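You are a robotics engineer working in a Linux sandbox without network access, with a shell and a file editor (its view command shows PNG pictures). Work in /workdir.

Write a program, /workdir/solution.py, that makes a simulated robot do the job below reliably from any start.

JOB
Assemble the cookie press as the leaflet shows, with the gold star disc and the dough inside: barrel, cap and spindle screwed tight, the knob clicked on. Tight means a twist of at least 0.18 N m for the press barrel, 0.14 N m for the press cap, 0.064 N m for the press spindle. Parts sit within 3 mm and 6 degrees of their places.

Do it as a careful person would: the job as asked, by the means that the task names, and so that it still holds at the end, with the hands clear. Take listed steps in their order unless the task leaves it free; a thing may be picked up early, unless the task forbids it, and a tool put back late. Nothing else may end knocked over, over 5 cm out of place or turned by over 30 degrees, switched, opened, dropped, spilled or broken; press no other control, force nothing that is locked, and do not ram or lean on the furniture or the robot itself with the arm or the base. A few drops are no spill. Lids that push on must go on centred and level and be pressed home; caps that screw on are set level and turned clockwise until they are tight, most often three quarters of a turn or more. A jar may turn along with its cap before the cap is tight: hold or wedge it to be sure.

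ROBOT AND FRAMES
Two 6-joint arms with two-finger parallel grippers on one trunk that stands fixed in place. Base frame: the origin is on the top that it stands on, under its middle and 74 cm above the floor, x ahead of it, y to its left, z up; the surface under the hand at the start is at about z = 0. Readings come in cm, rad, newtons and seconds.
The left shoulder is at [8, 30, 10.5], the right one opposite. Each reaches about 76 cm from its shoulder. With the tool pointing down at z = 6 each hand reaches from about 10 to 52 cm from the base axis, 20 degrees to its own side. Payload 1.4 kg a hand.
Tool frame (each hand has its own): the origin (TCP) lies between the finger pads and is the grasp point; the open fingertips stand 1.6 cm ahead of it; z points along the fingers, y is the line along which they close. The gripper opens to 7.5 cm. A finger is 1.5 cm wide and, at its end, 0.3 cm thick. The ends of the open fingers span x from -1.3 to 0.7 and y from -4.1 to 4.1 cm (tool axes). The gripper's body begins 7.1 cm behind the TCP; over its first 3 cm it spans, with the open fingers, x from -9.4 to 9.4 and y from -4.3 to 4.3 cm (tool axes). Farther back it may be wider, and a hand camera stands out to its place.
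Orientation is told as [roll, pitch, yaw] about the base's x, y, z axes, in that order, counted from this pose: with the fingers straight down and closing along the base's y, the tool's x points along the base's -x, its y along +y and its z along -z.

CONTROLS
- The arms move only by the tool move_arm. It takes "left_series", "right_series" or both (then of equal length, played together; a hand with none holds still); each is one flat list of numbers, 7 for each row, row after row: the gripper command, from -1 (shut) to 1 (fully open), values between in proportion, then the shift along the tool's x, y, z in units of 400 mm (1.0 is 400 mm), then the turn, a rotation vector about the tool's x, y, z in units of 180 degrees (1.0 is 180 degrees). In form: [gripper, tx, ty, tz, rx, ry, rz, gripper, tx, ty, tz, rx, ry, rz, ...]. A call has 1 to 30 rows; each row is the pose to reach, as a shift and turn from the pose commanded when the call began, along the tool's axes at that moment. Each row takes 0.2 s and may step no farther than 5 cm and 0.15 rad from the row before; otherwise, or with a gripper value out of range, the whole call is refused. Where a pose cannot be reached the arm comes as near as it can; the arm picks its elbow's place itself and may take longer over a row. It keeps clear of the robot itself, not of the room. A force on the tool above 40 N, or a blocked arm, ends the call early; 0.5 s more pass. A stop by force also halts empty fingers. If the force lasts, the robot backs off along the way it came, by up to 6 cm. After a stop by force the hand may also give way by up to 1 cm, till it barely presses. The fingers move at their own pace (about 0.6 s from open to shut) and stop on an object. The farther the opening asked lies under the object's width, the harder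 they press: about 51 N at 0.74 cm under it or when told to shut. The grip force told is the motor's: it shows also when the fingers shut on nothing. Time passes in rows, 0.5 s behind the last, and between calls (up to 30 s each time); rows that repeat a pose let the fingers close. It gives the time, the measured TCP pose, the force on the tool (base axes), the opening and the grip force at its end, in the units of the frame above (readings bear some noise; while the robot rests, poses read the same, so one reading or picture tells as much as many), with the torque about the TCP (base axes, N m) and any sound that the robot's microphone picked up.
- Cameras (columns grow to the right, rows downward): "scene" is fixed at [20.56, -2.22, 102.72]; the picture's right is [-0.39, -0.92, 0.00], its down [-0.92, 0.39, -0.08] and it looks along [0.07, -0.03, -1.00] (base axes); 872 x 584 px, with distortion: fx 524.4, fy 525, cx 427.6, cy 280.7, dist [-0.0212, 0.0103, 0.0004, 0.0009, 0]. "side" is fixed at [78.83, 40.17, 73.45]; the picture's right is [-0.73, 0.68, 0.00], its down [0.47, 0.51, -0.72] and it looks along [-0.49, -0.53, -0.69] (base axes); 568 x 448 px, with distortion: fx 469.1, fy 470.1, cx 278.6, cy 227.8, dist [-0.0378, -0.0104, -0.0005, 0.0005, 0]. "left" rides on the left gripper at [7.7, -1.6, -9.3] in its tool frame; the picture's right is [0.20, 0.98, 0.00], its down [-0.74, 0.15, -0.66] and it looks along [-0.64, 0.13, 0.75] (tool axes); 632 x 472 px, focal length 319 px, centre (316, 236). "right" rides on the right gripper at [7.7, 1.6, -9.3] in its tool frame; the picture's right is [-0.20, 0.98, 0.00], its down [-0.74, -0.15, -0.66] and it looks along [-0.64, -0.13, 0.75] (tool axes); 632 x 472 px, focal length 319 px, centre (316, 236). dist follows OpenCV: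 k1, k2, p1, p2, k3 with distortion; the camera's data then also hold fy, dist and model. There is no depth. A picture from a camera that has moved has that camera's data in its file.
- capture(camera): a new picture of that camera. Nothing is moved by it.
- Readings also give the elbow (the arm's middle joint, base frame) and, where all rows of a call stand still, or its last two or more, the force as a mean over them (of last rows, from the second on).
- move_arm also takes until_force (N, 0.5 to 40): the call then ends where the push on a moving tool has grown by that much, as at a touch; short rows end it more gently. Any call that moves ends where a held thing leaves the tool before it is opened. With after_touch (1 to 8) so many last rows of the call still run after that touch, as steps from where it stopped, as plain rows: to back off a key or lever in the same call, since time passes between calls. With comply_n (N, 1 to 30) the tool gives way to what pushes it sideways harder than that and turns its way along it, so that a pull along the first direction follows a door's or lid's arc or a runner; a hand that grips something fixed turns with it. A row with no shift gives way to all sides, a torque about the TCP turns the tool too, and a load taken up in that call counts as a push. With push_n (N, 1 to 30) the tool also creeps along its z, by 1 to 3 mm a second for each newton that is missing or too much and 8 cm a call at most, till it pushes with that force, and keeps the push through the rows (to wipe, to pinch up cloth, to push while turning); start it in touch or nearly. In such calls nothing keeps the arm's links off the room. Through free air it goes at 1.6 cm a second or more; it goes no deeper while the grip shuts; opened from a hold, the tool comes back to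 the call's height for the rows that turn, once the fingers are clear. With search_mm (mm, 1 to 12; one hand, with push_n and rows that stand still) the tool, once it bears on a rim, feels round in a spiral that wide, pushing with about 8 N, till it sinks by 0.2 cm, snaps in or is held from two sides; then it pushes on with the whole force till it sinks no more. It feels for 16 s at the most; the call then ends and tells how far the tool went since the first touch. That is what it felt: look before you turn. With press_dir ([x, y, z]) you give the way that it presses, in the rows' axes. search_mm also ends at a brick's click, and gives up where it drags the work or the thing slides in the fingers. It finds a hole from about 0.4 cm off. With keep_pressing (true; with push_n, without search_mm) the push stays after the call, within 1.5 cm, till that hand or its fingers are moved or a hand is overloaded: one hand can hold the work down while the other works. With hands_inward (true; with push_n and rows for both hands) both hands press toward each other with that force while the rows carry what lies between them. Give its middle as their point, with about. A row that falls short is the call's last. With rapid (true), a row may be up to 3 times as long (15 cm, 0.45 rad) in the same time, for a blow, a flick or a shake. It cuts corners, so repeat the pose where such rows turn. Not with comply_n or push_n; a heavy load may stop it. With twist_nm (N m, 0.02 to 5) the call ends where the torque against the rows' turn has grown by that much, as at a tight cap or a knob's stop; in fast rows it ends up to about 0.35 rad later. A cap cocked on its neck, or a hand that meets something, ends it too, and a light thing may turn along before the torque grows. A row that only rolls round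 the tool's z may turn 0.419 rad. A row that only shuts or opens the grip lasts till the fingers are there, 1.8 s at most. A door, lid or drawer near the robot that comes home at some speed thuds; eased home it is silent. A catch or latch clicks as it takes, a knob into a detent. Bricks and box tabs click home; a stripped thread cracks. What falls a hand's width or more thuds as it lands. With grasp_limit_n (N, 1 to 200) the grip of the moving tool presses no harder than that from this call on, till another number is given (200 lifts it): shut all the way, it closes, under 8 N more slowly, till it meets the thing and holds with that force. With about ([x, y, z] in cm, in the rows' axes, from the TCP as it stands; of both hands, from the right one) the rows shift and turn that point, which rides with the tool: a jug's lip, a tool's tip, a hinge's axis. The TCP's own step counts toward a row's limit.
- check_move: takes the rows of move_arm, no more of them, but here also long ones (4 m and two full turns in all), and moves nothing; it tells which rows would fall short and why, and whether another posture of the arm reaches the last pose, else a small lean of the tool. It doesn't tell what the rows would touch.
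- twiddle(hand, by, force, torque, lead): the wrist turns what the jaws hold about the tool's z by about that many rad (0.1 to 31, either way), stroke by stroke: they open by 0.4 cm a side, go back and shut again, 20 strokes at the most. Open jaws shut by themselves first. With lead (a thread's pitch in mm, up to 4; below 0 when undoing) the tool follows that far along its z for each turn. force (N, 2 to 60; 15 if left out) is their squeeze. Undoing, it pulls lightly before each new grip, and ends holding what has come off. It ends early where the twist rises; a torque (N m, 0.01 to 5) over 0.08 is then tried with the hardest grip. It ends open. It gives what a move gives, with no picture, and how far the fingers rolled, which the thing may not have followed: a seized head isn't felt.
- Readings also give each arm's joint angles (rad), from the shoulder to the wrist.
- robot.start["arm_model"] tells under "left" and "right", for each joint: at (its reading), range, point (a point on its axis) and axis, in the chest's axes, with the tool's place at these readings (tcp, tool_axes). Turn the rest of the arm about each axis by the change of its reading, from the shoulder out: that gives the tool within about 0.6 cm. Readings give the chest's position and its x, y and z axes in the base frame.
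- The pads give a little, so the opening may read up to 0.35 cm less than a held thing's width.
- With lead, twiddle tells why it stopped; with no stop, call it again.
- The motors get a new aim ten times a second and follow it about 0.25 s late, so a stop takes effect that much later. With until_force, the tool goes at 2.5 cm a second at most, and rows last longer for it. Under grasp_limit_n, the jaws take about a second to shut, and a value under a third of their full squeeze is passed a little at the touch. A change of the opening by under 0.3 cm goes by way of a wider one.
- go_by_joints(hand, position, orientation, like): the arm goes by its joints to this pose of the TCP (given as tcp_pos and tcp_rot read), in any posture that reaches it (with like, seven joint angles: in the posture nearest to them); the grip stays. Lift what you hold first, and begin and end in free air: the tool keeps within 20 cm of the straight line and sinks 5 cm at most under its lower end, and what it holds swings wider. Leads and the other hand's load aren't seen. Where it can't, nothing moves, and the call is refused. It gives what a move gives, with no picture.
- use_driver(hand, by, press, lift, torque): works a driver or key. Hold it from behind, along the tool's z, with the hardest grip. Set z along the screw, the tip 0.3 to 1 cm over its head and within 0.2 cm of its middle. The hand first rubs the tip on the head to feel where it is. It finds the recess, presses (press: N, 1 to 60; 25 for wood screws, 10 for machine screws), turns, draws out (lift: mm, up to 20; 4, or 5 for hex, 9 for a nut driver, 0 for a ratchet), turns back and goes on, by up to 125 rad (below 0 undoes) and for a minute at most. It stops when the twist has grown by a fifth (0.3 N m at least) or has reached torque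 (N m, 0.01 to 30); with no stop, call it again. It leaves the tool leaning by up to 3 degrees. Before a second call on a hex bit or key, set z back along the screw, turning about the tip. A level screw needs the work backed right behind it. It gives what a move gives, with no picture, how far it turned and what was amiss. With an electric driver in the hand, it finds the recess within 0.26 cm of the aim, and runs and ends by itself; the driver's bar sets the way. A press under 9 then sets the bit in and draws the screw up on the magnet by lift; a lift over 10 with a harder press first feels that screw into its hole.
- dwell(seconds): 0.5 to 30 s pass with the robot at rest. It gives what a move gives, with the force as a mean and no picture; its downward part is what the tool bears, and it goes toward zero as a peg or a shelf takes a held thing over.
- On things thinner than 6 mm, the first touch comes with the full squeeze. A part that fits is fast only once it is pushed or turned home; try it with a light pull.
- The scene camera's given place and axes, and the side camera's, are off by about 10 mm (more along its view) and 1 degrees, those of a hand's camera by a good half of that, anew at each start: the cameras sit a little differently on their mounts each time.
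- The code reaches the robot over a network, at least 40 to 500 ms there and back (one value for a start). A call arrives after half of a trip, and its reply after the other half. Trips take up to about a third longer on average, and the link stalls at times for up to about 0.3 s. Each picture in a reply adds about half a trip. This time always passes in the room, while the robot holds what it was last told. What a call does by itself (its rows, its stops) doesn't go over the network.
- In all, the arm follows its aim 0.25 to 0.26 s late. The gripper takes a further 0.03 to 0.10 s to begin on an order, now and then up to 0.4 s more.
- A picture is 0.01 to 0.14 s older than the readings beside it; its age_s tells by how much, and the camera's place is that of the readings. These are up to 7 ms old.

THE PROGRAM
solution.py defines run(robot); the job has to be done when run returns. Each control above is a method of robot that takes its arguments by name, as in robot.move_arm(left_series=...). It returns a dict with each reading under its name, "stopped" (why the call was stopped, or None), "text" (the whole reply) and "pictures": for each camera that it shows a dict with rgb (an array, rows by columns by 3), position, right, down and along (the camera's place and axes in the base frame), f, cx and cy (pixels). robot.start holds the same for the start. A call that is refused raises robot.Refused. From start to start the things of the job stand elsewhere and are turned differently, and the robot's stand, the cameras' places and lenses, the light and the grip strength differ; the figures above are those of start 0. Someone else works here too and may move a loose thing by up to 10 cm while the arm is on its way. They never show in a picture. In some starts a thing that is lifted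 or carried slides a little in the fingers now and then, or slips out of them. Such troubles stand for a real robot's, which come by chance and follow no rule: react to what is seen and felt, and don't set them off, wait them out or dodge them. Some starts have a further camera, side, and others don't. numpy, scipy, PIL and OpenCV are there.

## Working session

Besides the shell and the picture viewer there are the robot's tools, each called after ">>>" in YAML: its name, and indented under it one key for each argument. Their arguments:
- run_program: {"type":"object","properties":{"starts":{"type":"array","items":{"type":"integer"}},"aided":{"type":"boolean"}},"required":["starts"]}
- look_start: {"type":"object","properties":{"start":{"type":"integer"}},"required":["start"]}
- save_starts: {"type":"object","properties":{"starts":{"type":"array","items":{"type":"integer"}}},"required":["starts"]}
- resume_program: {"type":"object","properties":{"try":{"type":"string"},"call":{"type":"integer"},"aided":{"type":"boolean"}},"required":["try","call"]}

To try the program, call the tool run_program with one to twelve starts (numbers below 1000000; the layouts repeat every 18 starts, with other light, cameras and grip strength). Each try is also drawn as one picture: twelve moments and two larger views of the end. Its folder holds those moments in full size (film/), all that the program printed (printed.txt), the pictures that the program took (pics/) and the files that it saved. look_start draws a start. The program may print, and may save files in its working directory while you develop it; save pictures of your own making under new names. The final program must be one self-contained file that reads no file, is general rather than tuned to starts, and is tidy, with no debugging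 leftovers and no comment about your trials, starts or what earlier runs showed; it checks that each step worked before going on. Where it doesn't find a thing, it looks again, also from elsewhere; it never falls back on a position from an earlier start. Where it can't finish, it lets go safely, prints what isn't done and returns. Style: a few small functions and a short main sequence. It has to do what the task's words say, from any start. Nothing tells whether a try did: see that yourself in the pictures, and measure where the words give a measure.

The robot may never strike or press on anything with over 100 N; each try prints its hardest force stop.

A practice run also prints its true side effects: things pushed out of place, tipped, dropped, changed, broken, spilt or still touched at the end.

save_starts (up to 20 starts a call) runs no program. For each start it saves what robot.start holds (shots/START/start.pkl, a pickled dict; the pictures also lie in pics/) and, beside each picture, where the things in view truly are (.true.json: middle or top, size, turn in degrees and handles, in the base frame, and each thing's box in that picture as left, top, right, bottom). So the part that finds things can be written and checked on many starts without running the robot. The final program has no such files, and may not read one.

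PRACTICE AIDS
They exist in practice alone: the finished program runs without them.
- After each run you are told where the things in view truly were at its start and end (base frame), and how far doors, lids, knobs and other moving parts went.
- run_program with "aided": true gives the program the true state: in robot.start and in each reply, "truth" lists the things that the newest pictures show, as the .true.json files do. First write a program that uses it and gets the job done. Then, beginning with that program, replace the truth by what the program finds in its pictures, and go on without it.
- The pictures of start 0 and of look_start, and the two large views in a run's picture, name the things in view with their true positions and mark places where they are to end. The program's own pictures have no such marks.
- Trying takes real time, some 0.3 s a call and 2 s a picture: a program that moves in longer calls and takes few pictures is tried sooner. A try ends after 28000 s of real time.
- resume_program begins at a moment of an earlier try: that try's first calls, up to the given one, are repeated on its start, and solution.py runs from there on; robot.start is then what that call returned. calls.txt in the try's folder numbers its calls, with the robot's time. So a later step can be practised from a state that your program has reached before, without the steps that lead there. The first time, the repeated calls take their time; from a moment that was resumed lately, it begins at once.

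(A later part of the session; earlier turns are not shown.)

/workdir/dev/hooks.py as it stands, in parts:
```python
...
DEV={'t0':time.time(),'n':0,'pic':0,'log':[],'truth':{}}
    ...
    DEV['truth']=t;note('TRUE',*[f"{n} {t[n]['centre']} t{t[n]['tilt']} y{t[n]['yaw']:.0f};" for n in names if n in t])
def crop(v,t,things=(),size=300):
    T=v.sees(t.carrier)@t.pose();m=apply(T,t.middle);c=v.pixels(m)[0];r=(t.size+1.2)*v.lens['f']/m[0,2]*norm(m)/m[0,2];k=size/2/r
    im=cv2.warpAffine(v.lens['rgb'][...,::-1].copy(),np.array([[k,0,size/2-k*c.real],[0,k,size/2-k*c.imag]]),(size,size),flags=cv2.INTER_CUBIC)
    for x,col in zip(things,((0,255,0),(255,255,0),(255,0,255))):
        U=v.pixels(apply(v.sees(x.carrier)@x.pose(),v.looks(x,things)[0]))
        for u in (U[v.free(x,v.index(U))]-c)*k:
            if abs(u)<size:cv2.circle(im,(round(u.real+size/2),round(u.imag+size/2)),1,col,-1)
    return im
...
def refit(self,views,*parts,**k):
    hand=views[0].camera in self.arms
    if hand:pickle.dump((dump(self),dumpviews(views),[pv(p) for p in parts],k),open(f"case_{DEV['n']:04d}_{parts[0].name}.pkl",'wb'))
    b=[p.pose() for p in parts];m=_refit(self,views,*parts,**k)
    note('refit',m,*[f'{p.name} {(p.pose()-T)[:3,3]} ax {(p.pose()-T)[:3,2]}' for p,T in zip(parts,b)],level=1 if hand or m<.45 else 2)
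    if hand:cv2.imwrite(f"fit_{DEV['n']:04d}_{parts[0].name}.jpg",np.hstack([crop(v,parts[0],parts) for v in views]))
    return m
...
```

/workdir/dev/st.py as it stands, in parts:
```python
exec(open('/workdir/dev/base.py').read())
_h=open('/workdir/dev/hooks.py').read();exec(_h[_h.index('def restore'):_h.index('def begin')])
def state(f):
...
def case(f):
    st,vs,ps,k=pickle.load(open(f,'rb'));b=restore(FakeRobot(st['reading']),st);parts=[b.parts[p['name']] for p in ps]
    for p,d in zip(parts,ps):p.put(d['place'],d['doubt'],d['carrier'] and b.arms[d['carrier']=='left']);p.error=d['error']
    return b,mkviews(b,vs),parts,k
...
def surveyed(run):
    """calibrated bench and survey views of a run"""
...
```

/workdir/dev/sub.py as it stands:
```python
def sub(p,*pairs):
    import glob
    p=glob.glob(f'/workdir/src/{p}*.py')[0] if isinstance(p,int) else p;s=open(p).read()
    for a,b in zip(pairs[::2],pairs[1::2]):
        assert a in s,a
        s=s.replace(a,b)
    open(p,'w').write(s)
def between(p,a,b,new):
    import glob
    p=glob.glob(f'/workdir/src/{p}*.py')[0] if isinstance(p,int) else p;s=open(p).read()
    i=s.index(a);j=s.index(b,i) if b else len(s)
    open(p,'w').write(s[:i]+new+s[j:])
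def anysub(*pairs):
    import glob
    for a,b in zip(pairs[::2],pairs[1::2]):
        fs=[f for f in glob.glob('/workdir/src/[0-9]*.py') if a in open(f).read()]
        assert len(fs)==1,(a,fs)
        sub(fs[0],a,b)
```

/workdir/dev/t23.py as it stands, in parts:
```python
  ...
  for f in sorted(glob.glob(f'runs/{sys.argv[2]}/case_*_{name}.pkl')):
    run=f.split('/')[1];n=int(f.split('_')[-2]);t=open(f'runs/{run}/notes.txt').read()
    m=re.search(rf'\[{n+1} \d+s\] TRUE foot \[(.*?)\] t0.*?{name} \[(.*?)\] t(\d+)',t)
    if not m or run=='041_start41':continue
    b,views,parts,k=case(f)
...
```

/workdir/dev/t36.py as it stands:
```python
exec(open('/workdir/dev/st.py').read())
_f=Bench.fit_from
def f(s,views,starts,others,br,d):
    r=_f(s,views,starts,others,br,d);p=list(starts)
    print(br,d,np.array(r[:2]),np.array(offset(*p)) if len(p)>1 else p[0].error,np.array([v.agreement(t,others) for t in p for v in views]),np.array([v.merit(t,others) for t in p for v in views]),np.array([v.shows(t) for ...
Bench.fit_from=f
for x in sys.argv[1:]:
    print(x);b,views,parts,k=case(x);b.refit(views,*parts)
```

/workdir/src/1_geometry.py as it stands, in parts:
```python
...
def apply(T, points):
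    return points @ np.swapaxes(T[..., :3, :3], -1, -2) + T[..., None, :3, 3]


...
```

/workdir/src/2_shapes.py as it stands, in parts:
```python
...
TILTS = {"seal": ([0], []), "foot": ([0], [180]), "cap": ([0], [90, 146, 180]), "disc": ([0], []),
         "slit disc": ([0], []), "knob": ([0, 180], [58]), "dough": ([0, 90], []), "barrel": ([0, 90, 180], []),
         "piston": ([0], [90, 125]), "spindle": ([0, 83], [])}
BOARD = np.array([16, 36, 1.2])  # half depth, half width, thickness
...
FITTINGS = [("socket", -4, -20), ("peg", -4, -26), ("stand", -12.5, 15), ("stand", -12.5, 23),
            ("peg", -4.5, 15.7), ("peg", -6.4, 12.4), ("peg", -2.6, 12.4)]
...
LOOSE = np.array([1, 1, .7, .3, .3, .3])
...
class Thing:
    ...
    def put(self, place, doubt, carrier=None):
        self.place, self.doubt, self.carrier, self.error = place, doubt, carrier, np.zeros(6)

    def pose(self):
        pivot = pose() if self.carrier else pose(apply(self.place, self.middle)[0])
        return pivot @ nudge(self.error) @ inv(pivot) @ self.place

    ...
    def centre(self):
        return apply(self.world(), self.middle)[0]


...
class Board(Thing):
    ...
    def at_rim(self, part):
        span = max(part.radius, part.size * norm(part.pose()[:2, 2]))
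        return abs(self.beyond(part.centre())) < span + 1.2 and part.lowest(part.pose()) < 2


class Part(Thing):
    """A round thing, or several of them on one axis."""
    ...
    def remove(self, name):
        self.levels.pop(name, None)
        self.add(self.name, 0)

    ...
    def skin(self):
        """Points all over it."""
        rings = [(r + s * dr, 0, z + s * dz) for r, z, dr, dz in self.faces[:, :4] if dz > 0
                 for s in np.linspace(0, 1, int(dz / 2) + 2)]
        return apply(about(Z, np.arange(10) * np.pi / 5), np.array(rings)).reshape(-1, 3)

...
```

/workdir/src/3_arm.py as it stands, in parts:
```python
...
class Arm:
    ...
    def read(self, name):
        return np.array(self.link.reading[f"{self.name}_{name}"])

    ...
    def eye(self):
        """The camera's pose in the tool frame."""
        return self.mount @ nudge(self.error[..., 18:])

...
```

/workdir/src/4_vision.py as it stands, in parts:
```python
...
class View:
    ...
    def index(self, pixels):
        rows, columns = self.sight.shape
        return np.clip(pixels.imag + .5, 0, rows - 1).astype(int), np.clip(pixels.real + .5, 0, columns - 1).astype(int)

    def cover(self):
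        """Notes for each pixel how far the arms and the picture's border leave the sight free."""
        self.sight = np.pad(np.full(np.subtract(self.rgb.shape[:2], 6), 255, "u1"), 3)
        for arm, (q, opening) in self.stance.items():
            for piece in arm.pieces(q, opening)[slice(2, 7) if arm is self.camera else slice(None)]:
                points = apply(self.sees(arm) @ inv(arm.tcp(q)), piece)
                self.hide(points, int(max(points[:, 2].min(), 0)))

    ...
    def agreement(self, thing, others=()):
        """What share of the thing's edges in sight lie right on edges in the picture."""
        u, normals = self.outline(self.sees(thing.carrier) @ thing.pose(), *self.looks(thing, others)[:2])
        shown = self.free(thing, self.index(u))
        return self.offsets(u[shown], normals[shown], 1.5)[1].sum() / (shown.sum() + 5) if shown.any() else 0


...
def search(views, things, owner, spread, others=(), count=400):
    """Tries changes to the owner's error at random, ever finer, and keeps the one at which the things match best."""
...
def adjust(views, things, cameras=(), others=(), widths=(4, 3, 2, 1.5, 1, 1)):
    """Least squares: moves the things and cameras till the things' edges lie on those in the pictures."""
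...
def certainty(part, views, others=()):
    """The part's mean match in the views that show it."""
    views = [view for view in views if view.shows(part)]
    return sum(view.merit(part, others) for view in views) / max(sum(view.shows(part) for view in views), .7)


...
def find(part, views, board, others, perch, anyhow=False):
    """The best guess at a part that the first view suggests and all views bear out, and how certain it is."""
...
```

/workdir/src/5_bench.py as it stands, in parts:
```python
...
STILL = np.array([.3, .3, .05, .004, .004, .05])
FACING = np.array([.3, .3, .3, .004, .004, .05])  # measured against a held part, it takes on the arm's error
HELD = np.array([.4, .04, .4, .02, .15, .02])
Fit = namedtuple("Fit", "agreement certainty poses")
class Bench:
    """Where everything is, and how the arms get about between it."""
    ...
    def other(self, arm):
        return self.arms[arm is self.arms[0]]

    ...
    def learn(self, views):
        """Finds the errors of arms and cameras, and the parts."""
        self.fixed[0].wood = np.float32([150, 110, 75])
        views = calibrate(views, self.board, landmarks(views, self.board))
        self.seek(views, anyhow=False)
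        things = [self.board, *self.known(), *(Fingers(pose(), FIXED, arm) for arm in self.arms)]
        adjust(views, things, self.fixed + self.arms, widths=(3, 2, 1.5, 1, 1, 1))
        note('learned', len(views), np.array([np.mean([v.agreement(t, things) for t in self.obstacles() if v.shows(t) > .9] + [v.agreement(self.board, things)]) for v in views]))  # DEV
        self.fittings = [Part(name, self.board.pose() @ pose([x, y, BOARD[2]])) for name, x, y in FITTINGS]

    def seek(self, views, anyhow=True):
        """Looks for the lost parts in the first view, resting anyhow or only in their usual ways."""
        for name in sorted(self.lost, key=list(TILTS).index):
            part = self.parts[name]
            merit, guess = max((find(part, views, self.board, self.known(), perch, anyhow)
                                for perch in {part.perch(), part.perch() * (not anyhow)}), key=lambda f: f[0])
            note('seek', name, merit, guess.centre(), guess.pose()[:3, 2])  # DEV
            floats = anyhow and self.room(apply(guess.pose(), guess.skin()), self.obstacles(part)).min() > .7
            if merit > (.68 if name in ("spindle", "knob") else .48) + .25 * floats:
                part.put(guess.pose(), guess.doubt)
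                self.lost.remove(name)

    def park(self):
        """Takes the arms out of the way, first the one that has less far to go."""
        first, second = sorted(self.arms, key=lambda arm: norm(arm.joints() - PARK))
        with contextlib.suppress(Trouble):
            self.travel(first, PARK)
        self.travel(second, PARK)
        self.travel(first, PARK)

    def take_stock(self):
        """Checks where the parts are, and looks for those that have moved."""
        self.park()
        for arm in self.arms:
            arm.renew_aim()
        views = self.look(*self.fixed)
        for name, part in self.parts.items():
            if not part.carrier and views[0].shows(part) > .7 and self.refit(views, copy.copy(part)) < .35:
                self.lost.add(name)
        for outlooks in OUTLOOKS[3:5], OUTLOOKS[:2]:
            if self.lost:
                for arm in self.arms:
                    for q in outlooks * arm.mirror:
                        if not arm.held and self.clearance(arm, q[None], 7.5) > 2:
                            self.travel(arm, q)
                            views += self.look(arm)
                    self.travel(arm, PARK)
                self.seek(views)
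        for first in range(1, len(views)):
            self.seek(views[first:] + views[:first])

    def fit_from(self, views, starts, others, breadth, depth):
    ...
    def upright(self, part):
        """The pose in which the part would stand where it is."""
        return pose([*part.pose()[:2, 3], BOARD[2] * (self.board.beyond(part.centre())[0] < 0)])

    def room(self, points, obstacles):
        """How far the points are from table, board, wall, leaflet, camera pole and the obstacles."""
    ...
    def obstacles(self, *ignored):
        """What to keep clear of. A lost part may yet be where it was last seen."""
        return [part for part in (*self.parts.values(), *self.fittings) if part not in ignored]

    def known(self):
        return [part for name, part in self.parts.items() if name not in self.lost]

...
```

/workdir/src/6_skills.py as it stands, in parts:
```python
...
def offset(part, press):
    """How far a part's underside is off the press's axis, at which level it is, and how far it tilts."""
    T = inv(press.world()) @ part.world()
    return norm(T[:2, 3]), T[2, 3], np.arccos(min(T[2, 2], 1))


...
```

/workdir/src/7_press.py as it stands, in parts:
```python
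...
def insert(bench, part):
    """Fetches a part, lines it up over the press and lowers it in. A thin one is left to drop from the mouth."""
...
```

```bash
cd /workdir; cat > /tmp/e.py <<'E'
import sys;sys.path.insert(0,'/workdir/dev')
from sub import *
between(5,"    def seek(self, views, anyhow=True):","    def park(self):",'''    def seek(self, views, anyhow=True):
        """Looks for the lost parts, resting anyhow or only in their usual ways, in one view after the other."""
        for name in sorted(self.lost, key=list(TILTS).index):
            part, found = self.parts[name], {}
            for first in range(min(len(views), 10)):
                for perch in {part.perch(), part.perch() * (not anyhow)}:
                    merit, guess = find(part, views[first:] + views[:first], self.board, self.known(), perch, anyhow)
                    found[guess] = merit - .3 * self.floats(guess)
                    note('seek', name, found[guess], guess.centre(), guess.pose()[:3, 2], first)  # DEV
                guess = max(found, key=found.get)
                if found[guess] > .75:
                    break
            if found[guess] > (.68 if name in ("spindle", "knob") else .5):
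                part.put(guess.pose(), guess.doubt)
                self.lost.remove(name)

    def floats(self, guess):
        """Whether nothing would hold a part up there."""
        points = apply(guess.pose(), np.r_[guess.skin(), [0 * Z]])
        return self.room(points, self.obstacles(self.parts[guess.name])).min() > .7

''')
anysub('''        self.fittings = [Part(name, self.board.pose() @ pose([x, y, BOARD[2]])) for name, x, y in FITTINGS]
''','',
'''        self.seek(views, anyhow=False)
''','''        self.fittings = [Part(name, self.board.pose() @ pose([x, y, BOARD[2]])) for name, x, y in FITTINGS]
        self.seek(views, anyhow=False)
''',
'''        for first in range(1, len(views)):
            self.seek(views[first:] + views[:first])
''','')
E
python3 /tmp/e.py; cat > dev/t38.py <<'E'
exec(open('/workdir/dev/st.py').read())
def note(*a,**k):print(*[round(x,2) if isinstance(x,float) else x for x in a],round(time.time()-t0),flush=True)
for r in sys.argv[2:]:
    b,views=surveyed(r);t0=time.time()
    marks=[b.parts[n] for n in ('seal','foot','cap','disc','knob')]
    views=views[:1]+sorted(views[1:],key=lambda v:-sum(map(v.shows,marks)))
    b.lost=set(sys.argv[1].split(','))
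    for n in b.lost:b.parts[n]=Part(n)
    b.seek(views,False);print(r,b.lost)
E
grep -h -E "seek (spindle 0.[0-5]|piston 0.6)" runs/04*/notes.txt -H | cut -c1-120
python3 dev/t38.py 'slit disc,piston' 043_start67 &  python3 dev/t38.py 'spindle' 043_start48 041_start37 040_start30; wait
```

```text
runs/040_start32/notes.txt:[59 477s] seek piston 0.61 [ 21.56 -31.26   1.56] [0. 0. 1.]
runs/041_start37/notes.txt:[59 550s] seek spindle 0.54 [58.84 -0.4   4.25] [-0.  0.  1.]
runs/041_start37/notes.txt:[91 667s] seek spindle 0.57 [58.69 -0.09  3.87] [ 0.08 -0.13  0.99]
runs/041_start39/notes.txt:[59 492s] seek piston 0.68 [21.28  8.82  1.55] [-0.  0.  1.]
runs/042_start45/notes.txt:[59 365s] seek spindle 0.15 [ 37.01 -20.41   5.45] [-0.  0.  1.]
runs/042_start45/notes.txt:[81 424s] seek spindle 0.13 [ 37.51 -20.05   5.36] [-0.17 -0.1   0.98]
runs/042_start45/notes.txt:[89 445s] seek spindle 0.11 [ 36.95 -20.44   5.45] [-0.  0.  1.]
runs/042_start46/notes.txt:[59 341s] seek piston 0.66 [ 35.78 -39.48   2.43] [-0.   -0.51  0.86]
runs/043_start48/notes.txt:[59 319s] seek spindle 0.36 [ 39.87 -24.04   2.21] [0.06 0.99 0.12]
runs/043_start48/notes.txt:[80 391s] seek spindle 0.46 [ 39.74 -24.1    2.21] [0.08 0.99 0.12]
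runs/043_start48/notes.txt:[88 417s] seek spindle 0.42 [ 39.76 -24.02   2.21] [0.09 0.99 0.12]
runs/043_start50/notes.txt:[59 345s] seek piston 0.60 [ 21.29 -31.17   1.57] [-0. -0.  1.]
runs/043_start57/notes.txt:[59 352s] seek piston 0.65 [21.43  9.72  1.55] [-0.  0.  1.]
seek slit disc 0.47 [ 40.83 -11.4    2.77] [ 0. -0.  1.] 0 1
seek slit disc 0.46 [ 40.82 -11.38   2.77] [0. 0. 1.] 1 1
seek slit disc 0.42 [ 40.89 -11.1    2.77] [0. 0. 1.] 2 3
seek spindle 0.35 [ 39.8  -24.13   2.21] [0.07 0.99 0.12] 0 6
seek slit disc 0.44 [ 40.83 -11.44   2.77] [0. 0. 1.] 3 6
seek slit disc 0.31 [ 40.88 -11.17   2.78] [ 0. -0.  1.] 4 7
seek slit disc 0.84 [25.03 21.01  2.76] [-0.  0.  1.] 5 9
seek piston 1.29 [ 41.2  -11.2    2.78] [0. 0. 1.] 0 9
043_start67 set()
seek spindle 0.89 [ 26.62 -36.32   1.59] [0.91 0.23 0.34] 1 13
043_start48 set()
seek spindle 0.5 [ 27.77 -35.12   2.21] [0.8  0.59 0.12] 0 8
seek spindle 1.06 [ 27.17 -36.21   2.2 ] [-0.7  -0.7   0.12] 1 15
041_start37 set()
seek spindle 0.86 [ 26.37 -36.49   1.89] [0.92 0.2  0.33] 0 9
040_start30 set()
```

```bash
cd /workdir; awk '/SAVED piston0/,/SAVED piston2/' runs/043_start51/notes.txt | grep -v "^  " | cut -c1-200 | head -70
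```

```text
[476 1189s] SAVED piston0
[476 1195s] plan piston goal 0 of 13 1.47
[476 1195s] close_on piston right 1.47 lean 15.00 h 2.55 [28.27 -5.96  2.78]
[480 1201s] fits [0.7  0.78]
[480 1201s] refit 0.78 piston [-0.16  0.23 -0.17] ax [-0.   -0.02 -0.  ]
[483 1205s]  width 1.52 miss [ 0.04  0.07 -0.  ] bias [-0.38 -0.8  -3.67 -0.31  0.27  2.37]
[486 1208s] fits [0.49 0.46 0.49 0.47 0.49 0.47 0.48 0.47 0.47 0.47]
[486 1208s] refit 0.47 piston [ 0.01 -0.07 -0.07] ax [ 0.01  0.01 -0.  ]
[492 1224s] fits [0.58 0.58 0.52 0.3  0.52 0.33 0.58 0.56 0.56 0.6 ]
[492 1224s] refit 0.58 piston [ 0.14  0.03 -0.27] ax [ 0.   -0.01 -0.  ] foot [-0.13  0.05 -0.04] ax [ 0. -0. -0.]
[492 1224s] measure [ 0.33 14.77  0.02]
[493 1226s] TRUE foot [17.5, 2.1, 1.7] t0 y93; piston [17.5, 1.7, 16.2] t1 y28;
[500 1240s] fits [0.58 0.3  0.57 0.28 0.58 0.32 0.58 0.38 0.56 0.34]
[500 1240s] refit 0.38 piston [ 0.33 -0.06 -0.01] ax [-0.01  0.01  0.  ] foot [-0.01 -0.04  0.03] ax [-0. -0. -0.]
[500 1240s] measure [ 0.22 13.28  0.01]
[501 1243s] TRUE foot [17.5, 2.1, 1.7] t0 y93; piston [17.4, 2.1, 14.8] t1 y29;
[505 1251s] fits [0.5  0.15 0.55 0.26 0.55 0.3  0.57 0.35 0.56 0.36]
[505 1251s] refit 0.35 piston [ 0.21 -0.03  0.09] ax [ 0.  0. -0.] foot [-0.08 -0.02  0.02] ax [-0. -0. -0.]
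[505 1251s] measure [ 0.17 13.25  0.  ]
[506 1254s] TRUE foot [17.5, 2.1, 1.7] t0 y93; piston [17.5, 2.3, 15.0] t1 y28;
[510 1261s] fits [0.52 0.16 0.47 0.07 0.55 0.27 0.57 0.38 0.56 0.37]
[510 1261s] refit 0.38 piston [ 0.17 -0.06  0.04] ax [-0.01  0.    0.  ] foot [-0.01  0.01  0.02] ax [-0. -0. -0.]
[510 1261s] measure [ 0.23 13.39  0.01]
[511 1263s] TRUE foot [17.5, 2.1, 1.7] t0 y93; piston [17.5, 2.4, 15.2] t1 y28;
[518 1277s] fits [0.47 0.06 0.45 0.03 0.55 0.3  0.53 0.24 0.53 0.26]
[518 1277s] refit 0.30 piston [-0.12 -0.03 -0.07] ax [-0.01 -0.    0.  ] foot [ 0.11 -0.05  0.05] ax [-0. -0. -0.]
[518 1277s] measure [ 0.18 13.53  0.  ]
[519 1279s] TRUE foot [17.5, 2.1, 1.7] t0 y93; piston [17.4, 2.7, 15.2] t1 y28;
[525 1293s] fits [ 0.51  0.18  0.45 -0.03  0.54  0.31  0.56  0.41  0.55  0.41]
[525 1293s] refit 0.41 piston [ 0.18 -0.01  0.07] ax [-0.   -0.01  0.  ] foot [-0.04  0.02  0.04] ax [ 0. -0. -0.]
[525 1293s] measure [ 0.16 13.26  0.01]
[526 1296s] TRUE foot [17.5, 2.1, 1.7] t0 y93; piston [17.5, 2.5, 15.1] t1 y29;
[533 1311s] fits [ 0.47  0.09  0.47 -0.04  0.54  0.32  0.52  0.29  0.52  0.19]
[533 1311s] refit 0.32 piston [-0.16 -0.02 -0.06] ax [-0.  0.  0.] foot [ 0.01 -0.01  0.05] ax [ 0.  0. -0.]
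[533 1311s] measure [ 0.2  13.53  0.  ]
[534 1313s] TRUE foot [17.5, 2.1, 1.7] t0 y93; piston [17.5, 2.8, 15.3] t1 y28;
[539 1324s] fits [ 0.54  0.22  0.44 -0.06  0.55  0.29  0.58  0.4   0.57  0.4 ]
[539 1324s] refit 0.40 piston [ 0.28 -0.03  0.08] ax [-0.01 -0.    0.  ] foot [-0.02  0.01  0.06] ax [ 0. -0. -0.]
[539 1324s] measure [ 0.18 13.31  0.01]
[540 1326s] TRUE foot [17.5, 2.1, 1.7] t0 y93; piston [17.4, 2.6, 15.2] t1 y29;
[545 1336s] fits [0.46 0.02 0.55 0.26 0.55 0.25 0.5  0.17 0.54 0.28]
[545 1336s] refit 0.28 piston [-0.21  0.04 -0.02] ax [ 0.01 -0.01 -0.  ] foot [ 0.01 -0.02  0.07] ax [ 0. -0. -0.]
[545 1336s] measure [ 0.16 12.72  0.02]
[546 1338s] TRUE foot [17.5, 2.1, 1.7] t0 y93; piston [17.5, 2.7, 14.5] t1 y29;
[547 1339s] TROUBLE piston the piston does not go in
[557 1354s] SAVED piston1
[562 1365s] fits [0.53 0.31 0.43 0.01 0.53 0.31 0.52 0.31 0.5  0.31]
[562 1365s] refit 0.31 piston [-0.02 -0.01 -0.15] ax [ 0.01 -0.   -0.  ] foot [-0.12  0.04  0.06] ax [ 0. -0. -0.]
[562 1365s] measure [ 0.47 14.75  0.02]
[563 1368s] TRUE foot [17.5, 2.1, 1.7] t0 y93; piston [17.7, 2.3, 16.4] t1 y38;
[568 1380s] fits [ 0.47 -0.02  0.49  0.16  0.57  0.24  0.57  0.34  0.53  0.25]
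[568 1380s] refit 0.34 piston [ 0.23 -0.1   0.07] ax [-0.02  0.01  0.  ] foot [ 0.1  -0.04  0.09] ax [-0. -0. -0.]
[568 1380s] measure [ 0.17 13.26  0.02]
[569 1383s] TRUE foot [17.5, 2.1, 1.7] t0 y93; piston [17.2, 2.7, 15.1] t1 y39;
[576 1399s] fits [ 0.48  0.12  0.44 -0.04  0.54  0.26  0.53  0.21  0.52  0.33]
[576 1399s] refit 0.33 piston [0.18 0.   0.07] ax [ 0.02 -0.01 -0.  ] foot [-0.04 -0.01  0.06] ax [ 0.  0. -0.]
[576 1399s] measure [ 0.16 13.34  0.02]
[577 1402s] TRUE foot [17.5, 2.1, 1.7] t0 y93; piston [17.3, 2.8, 15.3] t0 y39;
[584 1416s] fits [0.45 0.02 0.46 0.01 0.54 0.23 0.52 0.2  0.51 0.2 ]
[584 1416s] refit 0.23 piston [-0.13 -0.03 -0.02] ax [-0.01  0.    0.  ] foot [ 0.13 -0.01  0.05] ax [ 0.  0. -0.]
[584 1416s] measure [ 0.09 13.58  0.01]
[585 1418s] TRUE foot [17.5, 2.1, 1.7] t0 y93; piston [17.2, 3.0, 15.4] t1 y39;
[590 1426s] fits [ 0.44 -0.08  0.53  0.28  0.55  0.33  0.54  0.31  0.53  0.31]
[590 1427s] refit 0.33 piston [-0.12  0.02  0.02] ax [ 0. -0. -0.] foot [-0.07  0.04  0.03] ax [-0. -0. -0.]
[590 1427s] measure [ 0.04 12.75  0.01]
[591 1429s] TRUE foot [17.5, 2.1, 1.7] t0 y93; piston [17.3, 2.8, 14.6] t1 y39;
[596 1437s] fits [ 0.56  0.34  0.44 -0.04  0.55  0.2   0.57  0.36  0.56  0.34]
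[596 1437s] refit 0.36 piston [ 0.28 -0.02  0.03] ax [ 0. -0. -0.] foot [-0.02 -0.04  0.06] ax [ 0. -0. -0.]
[596 1437s] measure [ 0.2  13.36  0.01]
[597 1440s] TRUE foot [17.5, 2.1, 1.7] t0 y93; piston [17.2, 2.8, 15.3] t1 y39;
```

```bash
cd /workdir; cat > dev/t39.py <<'E'
exec(open('/workdir/dev/st.py').read())
_h=open('/workdir/dev/hooks.py').read();exec(_h[_h.index('def crop'):_h.index('_refit=')])
def note(*a,**k):print(*a)
rows=[]
for f in sys.argv[1:]:
    b,views,parts,k=case(f);A=[[crop(v,parts[0],t,320) for t in ((),parts)] for v in (views*2)[:2]]
    b.refit(views,*parts);print([v.error/v.doubt for v in views],parts[0].pose()[:3,2:].T)
    rows.append(np.hstack([np.hstack([*a,crop(v,parts[0],parts,320)]) for a,v in zip(A,views*2)]))
cv2.imwrite('v/m.png',np.vstack(rows))
E
python3 dev/t39.py runs/043_start51/case_0{492,500,505}_piston.pkl; python3 dev/t36.py runs/043_start51/case_0{492,500}_piston.pkl
```

```text
fits [0.58 0.58 0.52 0.3  0.52 0.33 0.58 0.64 0.57 0.59]
[array([-0.4 , -0.03,  0.13,  0.3 ,  0.18, -0.07]), array([-1.32, -0.05, -0.04, -0.91, -0.59, -1.1 ])] [[-0.22  0.   -0.97]
 [ 0.71 -0.03  3.01]]
fits [0.58 0.3  0.57 0.28 0.58 0.32 0.55 0.31 0.56 0.33]
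[array([-0.5 ,  0.01,  0.06,  0.27,  0.39, -0.07]), array([-1.05, -0.79, -0.01, -0.86, -0.64, -0.98])] [[-0.2   0.   -0.98]
 [ 0.66 -0.02  3.03]]
fits [0.5  0.15 0.55 0.26 0.55 0.3  0.56 0.37 0.57 0.5 ]
[array([-0.56, -0.27,  0.11,  0.41,  0.25, -0.11]), array([-0.83, -0.84,  0.07, -0.81, -0.45, -1.1 ])] [[-0.23 -0.01 -0.97]
 [ 0.74 -0.01  2.96]]
runs/043_start51/case_0492_piston.pkl
0 -0.45 [0.58 0.58] [ 0.33 14.77  0.02] [0.43 0.5  0.61 0.77] [0.23 0.42 0.71 1.47] [0.67 0.44 0.93 1.  ]
0 0.45 [0.52 0.3 ] [ 0.12 14.44  0.02] [0.57 0.16 0.61 0.75] [0.34 0.02 0.7  1.48] [0.67 0.56 0.93 1.  ]
0 0 [0.52 0.33] [ 0.12 14.5   0.03] [0.57 0.15 0.61 0.73] [0.33 0.06 0.69 1.49] [0.67 0.52 0.93 1.  ]
0.5 0 [0.58 0.64] [ 0.25 14.79  0.04] [0.53 0.43 0.62 0.78] [0.29 0.42 0.7  1.5 ] [0.67 0.44 0.93 1.  ]
1 0 [0.57 0.59] [ 0.26 14.79  0.03] [0.51 0.46 0.62 0.78] [0.25 0.41 0.71 1.49] [0.67 0.44 0.93 1.  ]
runs/043_start51/case_0500_piston.pkl
0 -0.45 [0.58 0.3 ] [ 0.23 13.4   0.07] [0.32 0.58 0.66 0.76] [0.   0.34 0.79 1.46] [0.7  0.44 0.89 1.  ]
0 0.45 [0.57 0.28] [ 0.38 13.06  0.01] [0.52 0.32 0.66 0.77] [0.28 0.06 0.78 1.45] [0.67 0.56 0.89 1.  ]
0 0 [0.58 0.32] [ 0.2  13.42  0.04] [0.49 0.4  0.66 0.77] [0.16 0.19 0.78 1.43] [0.67 0.44 0.89 1.  ]
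0.5 0 [0.55 0.31] [ 0.25 13.26  0.01] [0.27 0.56 0.67 0.76] [0.03 0.33 0.82 1.45] [0.7  0.48 0.89 1.  ]
1 0 [0.56 0.33] [ 0.14 13.43  0.01] [0.39 0.53 0.65 0.76] [0.11 0.27 0.78 1.46] [0.67 0.48 0.89 1.  ]
```

View /workdir/v/m.png

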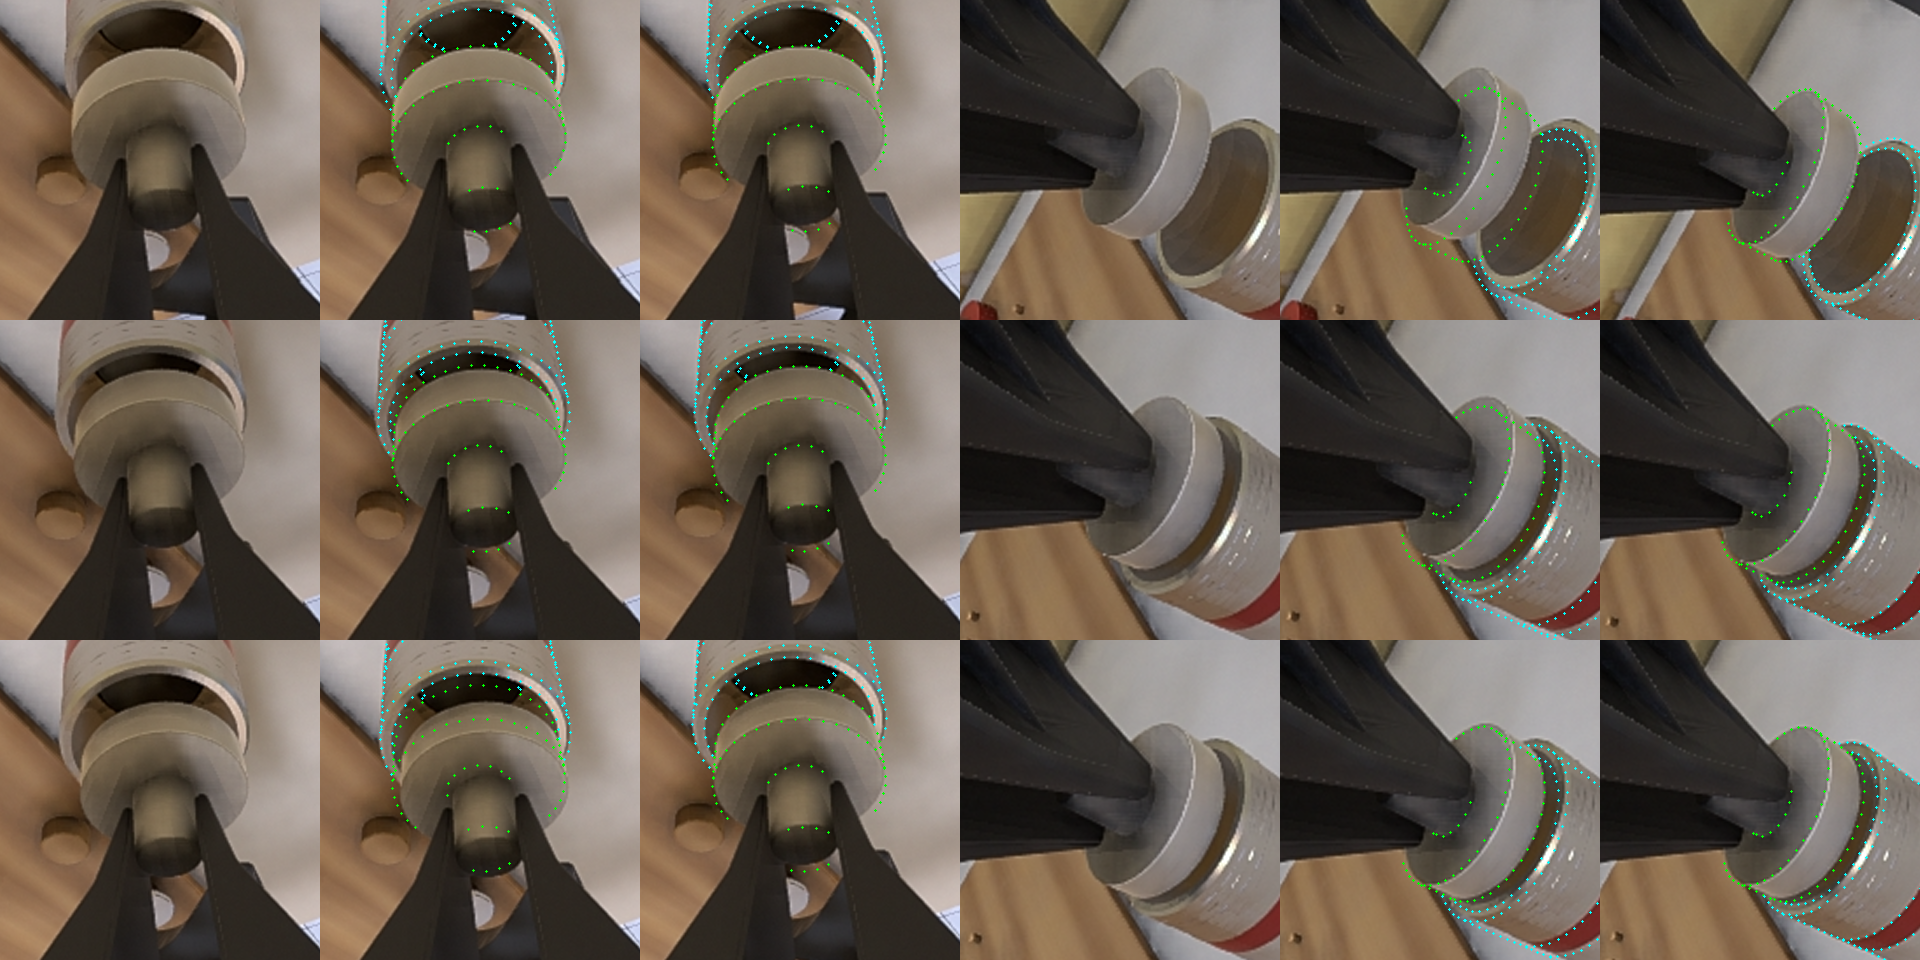

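```bash
cd /workdir; cat > dev/t40.py <<'E'
"""accuracy of measure on stored sequences (own earlier result as start): t40.py names glob [code]"""
exec(open('/workdir/dev/st.py').read())
import re
def note(*a,**k):pass
WD=None
if len(sys.argv)>3:exec(sys.argv[3])
for name in sys.argv[1].split(','):
  R=[];t0=time.time();last=None
  for f in sorted(sum((glob.glob(f'runs/{g}/case_*_{name}.pkl') for g in sys.argv[2].split(',')),[])):
    run=f.split('/')[1];n=int(f.split('_')[-2]);t=open(f'runs/{run}/notes.txt').read()
    m=re.search(rf'\[{n+1} \d+s\] TRUE foot \[(.*?)\] t0.*?{name} \[(.*?)\] t(\d+)',t)
    if not m or run=='041_start41' or run=='043_start51' and name=='piston' and n>550:last=None;continue
    b,views,parts,k=case(f)
    if len(parts)<2:last=None;continue
    p,press=parts
    if last and last[0]==run:p.put(last[1],p.doubt,p.carrier);press.put(last[2],STILL)
    for v in views:
        if WD is not None and v.camera is not p.carrier:v.doubt=np.repeat(WD,3)
    mer=b.refit(views,*parts);last=run,p.pose(),b.upright(press)
    e=p.centre()-press.pose()[:3,3]-(np.subtract(eval(m[2]),eval(m[1]))+[0,0,1.7]);tt=int(m[3]);dt=offset(p,press)[2]*57.3-min(tt,180-tt)
    R.append([norm(e[:2]),e[2],dt,mer,np.mean([v.agreement(p,parts) for v in views]),np.mean([v.agreement(press,parts) for v in views])])
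    if norm(e[:2])>.22 or abs(e[2])>.35 or abs(dt)>3.5:print(' ',run,n,np.array(R[-1]))
  R=np.array(R);print(name,len(R),'xy',np.percentile(R[:,0],[50,90,97]),'mean',R.mean(0).round(3).tolist(),'sd',R.std(0),'t',round(time.time()-t0),flush=True)
E
export OMP_NUM_THREADS=1 OPENBLAS_NUM_THREADS=1; (python3 dev/t40.py piston '04[1-3]*' > /tmp/a.txt &  python3 dev/t40.py piston '04[1-3]*' 'WD=[.4,.0075]' > /tmp/b.txt; wait); cat /tmp/a.txt /tmp/b.txt
```

```text
  043_start51 518 [0.03 0.25 3.54 0.5  0.5  0.68]
  043_start62 476 [ 0.07  0.23 -4.79  0.46  0.45  0.65]
piston 82 xy [0.07 0.12 0.17] mean [0.075, 0.1, -0.181, 0.653, 0.488, 0.635] sd [0.04 0.05 1.25 0.19 0.05 0.06] t 145
piston 82 xy [0.07 0.11 0.17] mean [0.078, 0.1, -0.176, 0.659, 0.48, 0.604] sd [0.04 0.05 1.09 0.19 0.05 0.08] t 143
```

```bash
cd /workdir; cat > dev/t41.py <<'E'
"""robustness of measure under perturbed starts: t41.py names glob step [code]"""
exec(open('/workdir/dev/st.py').read())
import re
def note(*a,**k):pass
WD=None;SH=.2;SA=.15
if len(sys.argv)>4:exec(sys.argv[4])
ALL=[]
for name in sys.argv[1].split(','):
  R=[];t0=time.time();i=0
  for f in sorted(sum((glob.glob(f'runs/{g}/case_*_{name}.pkl') for g in sys.argv[2].split(',')),[])):
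    run=f.split('/')[1];n=int(f.split('_')[-2]);t=open(f'runs/{run}/notes.txt').read()
    m=re.search(rf'\[{n+1} \d+s\] TRUE foot \[(.*?)\] t0.*?{name} \[(.*?)\] t(\d+)',t)
    if not m or run=='041_start41' or run=='043_start51' and name=='piston' and n>550:continue
    i+=1
    if i%int(sys.argv[3]):continue
    b,views,parts,k=case(f)
    if len(parts)<2:continue
    p,press=parts;g=np.random.default_rng(i)
    p.put(pose(g.normal(size=3)*[SH,0,SH])@p.pose(),p.doubt,p.carrier)
    for a in b.arms:a.error=a.error+np.r_[g.normal(size=3)*SA,np.zeros(21)]
    for v in views:
        v.cover()
        if WD is not None and v.camera is not p.carrier:v.doubt=np.repeat(WD,3)
    mer=b.refit(views,*parts)
    e=p.centre()-press.pose()[:3,3]-(np.subtract(eval(m[2]),eval(m[1]))+[0,0,1.7]);tt=int(m[3]);dt=offset(p,press)[2]*57.3-min(tt,180-tt)
    R.append([norm(e[:2]),e[2],dt,mer])
  R=np.array(R);ALL+=list(R);print(name,len(R),'bad',((R[:,0]>.25)|(abs(R[:,1])>.4)).sum(),'xy',np.percentile(R[:,0],[50,90,97]),'mean',R.mean(0).round(3).tolist(),'t',round(time.time()-t0),flush=True)
R=np.array(ALL);print('ALL',len(R),'bad',((R[:,0]>.25)|(abs(R[:,1])>.4)).sum(),np.percentile(R[:,0],[50,90,97]).round(3).tolist())
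E
export OMP_NUM_THREADS=1 OPENBLAS_NUM_THREADS=1; P=disc,seal,barrel,dough,piston,cap,spindle,knob; (python3 dev/t41.py $P '04[2-3]*' 3 > /tmp/a.txt &  python3 dev/t41.py $P '04[2-3]*' 3 'WD=[.4,.0075]' > /tmp/b.txt; wait); cat /tmp/a.txt /tmp/b.txt
```

```text
disc 15 bad 1 xy [0.05 0.18 0.21] mean [0.082, -0.102, 0.564, 0.561] t 19
seal 14 bad 1 xy [0.07 0.11 0.13] mean [0.068, -0.022, -0.073, 0.71] t 22
barrel 15 bad 0 xy [0.12 0.17 0.2 ] mean [0.118, -0.029, -0.397, 0.84] t 25
dough 19 bad 2 xy [0.09 0.13 0.17] mean [0.089, 0.04, 0.186, 0.89] t 33
piston 19 bad 2 xy [0.09 0.22 0.53] mean [0.133, 0.06, -0.042, 0.594] t 34
cap 16 bad 0 xy [0.06 0.09 0.12] mean [0.06, 0.08, 0.093, 0.817] t 32
spindle 15 bad 3 xy [0.13 0.4  0.47] mean [0.177, 0.083, 0.035, 0.834] t 34
knob 18 bad 1 xy [0.13 0.19 0.28] mean [0.133, -0.029, -1.748, 0.714] t 47
ALL 131 bad 10 [0.085, 0.192, 0.346]
disc 15 bad 1 xy [0.05 0.14 0.3 ] mean [0.079, -0.076, 0.355, 0.568] t 23
seal 14 bad 1 xy [0.06 0.12 0.13] mean [0.067, -0.015, -0.025, 0.708] t 18
barrel 15 bad 1 xy [0.12 0.19 0.24] mean [0.127, -0.047, -0.338, 0.837] t 25
dough 19 bad 2 xy [0.08 0.13 0.19] mean [0.086, 0.012, 0.137, 0.905] t 32
piston 19 bad 2 xy [0.08 0.21 0.52] mean [0.126, 0.046, -0.147, 0.593] t 34
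cap 16 bad 0 xy [0.06 0.1  0.12] mean [0.063, 0.08, 0.078, 0.813] t 30
spindle 15 bad 1 xy [0.12 0.23 0.27] mean [0.119, 0.056, 0.309, 0.828] t 40
knob 18 bad 0 xy [0.11 0.16 0.16] mean [0.107, -0.031, -0.874, 0.714] t 46
ALL 131 bad 8 [0.079, 0.16, 0.275]
```

```bash
cd /workdir; cat > /tmp/v1.py <<'E'
WD=[.4,.0075]
def fit_from(self, views, starts, others, breadth, depth):
        standing = STILL if len(starts) == 1 else FACING
        for view in views:
            view.error = np.zeros(6)
        for part, T in starts.items():
            aslant = part.carrier or self.board.at_rim(part) or .1 < norm(T[:2, 2]) < .95
            part.put(T, LOOSE / 5 if aslant else standing, part.carrier)
            own = [view for view in views if view.camera is part.carrier]
            if own:
                part.doubt, part.error[:3] = HELD, depth * part.carrier.eye()[:3, 2]
            if breadth:
                search(own or views, [part], part, np.diag(breadth * part.doubt), others, 150)
                for view in views if own else ():
                    if view not in own:
                        search([view], [part], view, np.diag(view.doubt), others, 150)
        adjust(views, list(starts), others=others)
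        return Fit(np.mean([view.agreement(part, others) for view in views for part in starts]) - .02 * breadth,
                   min(certainty(part, views, others) for part in starts), {part: part.pose() for part in starts})
Bench.fit_from=fit_from
E
cat > /tmp/v2.py <<'E'
WD=[.4,.0075]
def fit_from(self, views, starts, others, breadth, depth):
        standing = STILL if len(starts) == 1 else FACING
        for view in views:
            view.error = np.zeros(6)
        for part, T in starts.items():
            aslant = part.carrier or self.board.at_rim(part) or .1 < norm(T[:2, 2]) < .95
            part.put(T, LOOSE / 5 if aslant else standing, part.carrier)
            own = [view for view in views if view.camera is part.carrier]
            if own:
                part.doubt, part.error[:3] = HELD, depth * part.carrier.eye()[:3, 2]
            if breadth > .5 * bool(own and len(views)>1):
                search(own or views, [part], part, np.diag(breadth * part.doubt), others, 150)
            for view in views if own and breadth else ():
                    if view not in own:
                        search([view], [part], view, np.diag(view.doubt), others, 150)
        adjust(views, list(starts), others=others)
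        return Fit(np.mean([view.agreement(part, others) for view in views for part in starts]) - .02 * breadth,
                   min(certainty(part, views, others) for part in starts), {part: part.pose() for part in starts})
Bench.fit_from=fit_from
E
export OMP_NUM_THREADS=1 OPENBLAS_NUM_THREADS=1; P=disc,seal,barrel,dough,piston,cap,spindle,knob; (python3 dev/t41.py $P '04[2-3]*' 3 "$(cat /tmp/v1.py)" > /tmp/a.txt &  python3 dev/t41.py $P '04[2-3]*' 3 "$(cat /tmp/v2.py)" > /tmp/b.txt; wait); cat /tmp/a.txt /tmp/b.txt
```

```text
disc 15 bad 2 xy [0.05 0.2  0.37] mean [0.104, -0.144, 0.32, 0.561] t 23
seal 14 bad 1 xy [0.06 0.13 0.14] mean [0.07, -0.031, -0.005, 0.704] t 18
barrel 15 bad 2 xy [0.13 0.25 0.31] mean [0.138, -0.046, -0.418, 0.837] t 24
dough 19 bad 3 xy [0.08 0.18 0.25] mean [0.096, 0.014, 0.156, 0.892] t 34
piston 19 bad 2 xy [0.08 0.21 0.54] mean [0.127, 0.045, 0.09, 0.597] t 33
cap 16 bad 0 xy [0.06 0.11 0.12] mean [0.064, 0.08, 0.077, 0.816] t 27
spindle 15 bad 1 xy [0.11 0.24 0.3 ] mean [0.126, 0.065, 0.27, 0.81] t 28
knob 18 bad 0 xy [0.1  0.16 0.19] mean [0.103, -0.029, -0.622, 0.713] t 38
ALL 131 bad 11 [0.079, 0.185, 0.322]
disc 15 bad 3 xy [0.05 0.26 0.34] mean [0.094, -0.217, 0.386, 0.557] t 20
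seal 14 bad 1 xy [0.06 0.11 0.14] mean [0.067, -0.023, -0.013, 0.706] t 16
barrel 15 bad 1 xy [0.11 0.18 0.24] mean [0.121, -0.043, -0.318, 0.84] t 21
dough 19 bad 4 xy [0.08 0.13 0.24] mean [0.093, -0.067, 0.147, 0.893] t 27
piston 19 bad 2 xy [0.09 0.26 0.51] mean [0.131, 0.07, -0.181, 0.583] t 32
cap 16 bad 0 xy [0.06 0.1  0.12] mean [0.064, 0.081, 0.079, 0.813] t 29
spindle 15 bad 2 xy [0.13 0.25 0.34] mean [0.137, 0.067, 0.347, 0.809] t 30
knob 18 bad 1 xy [0.1  0.16 0.24] mean [0.107, -0.018, -0.817, 0.716] t 41
ALL 131 bad 14 [0.079, 0.173, 0.329]
```

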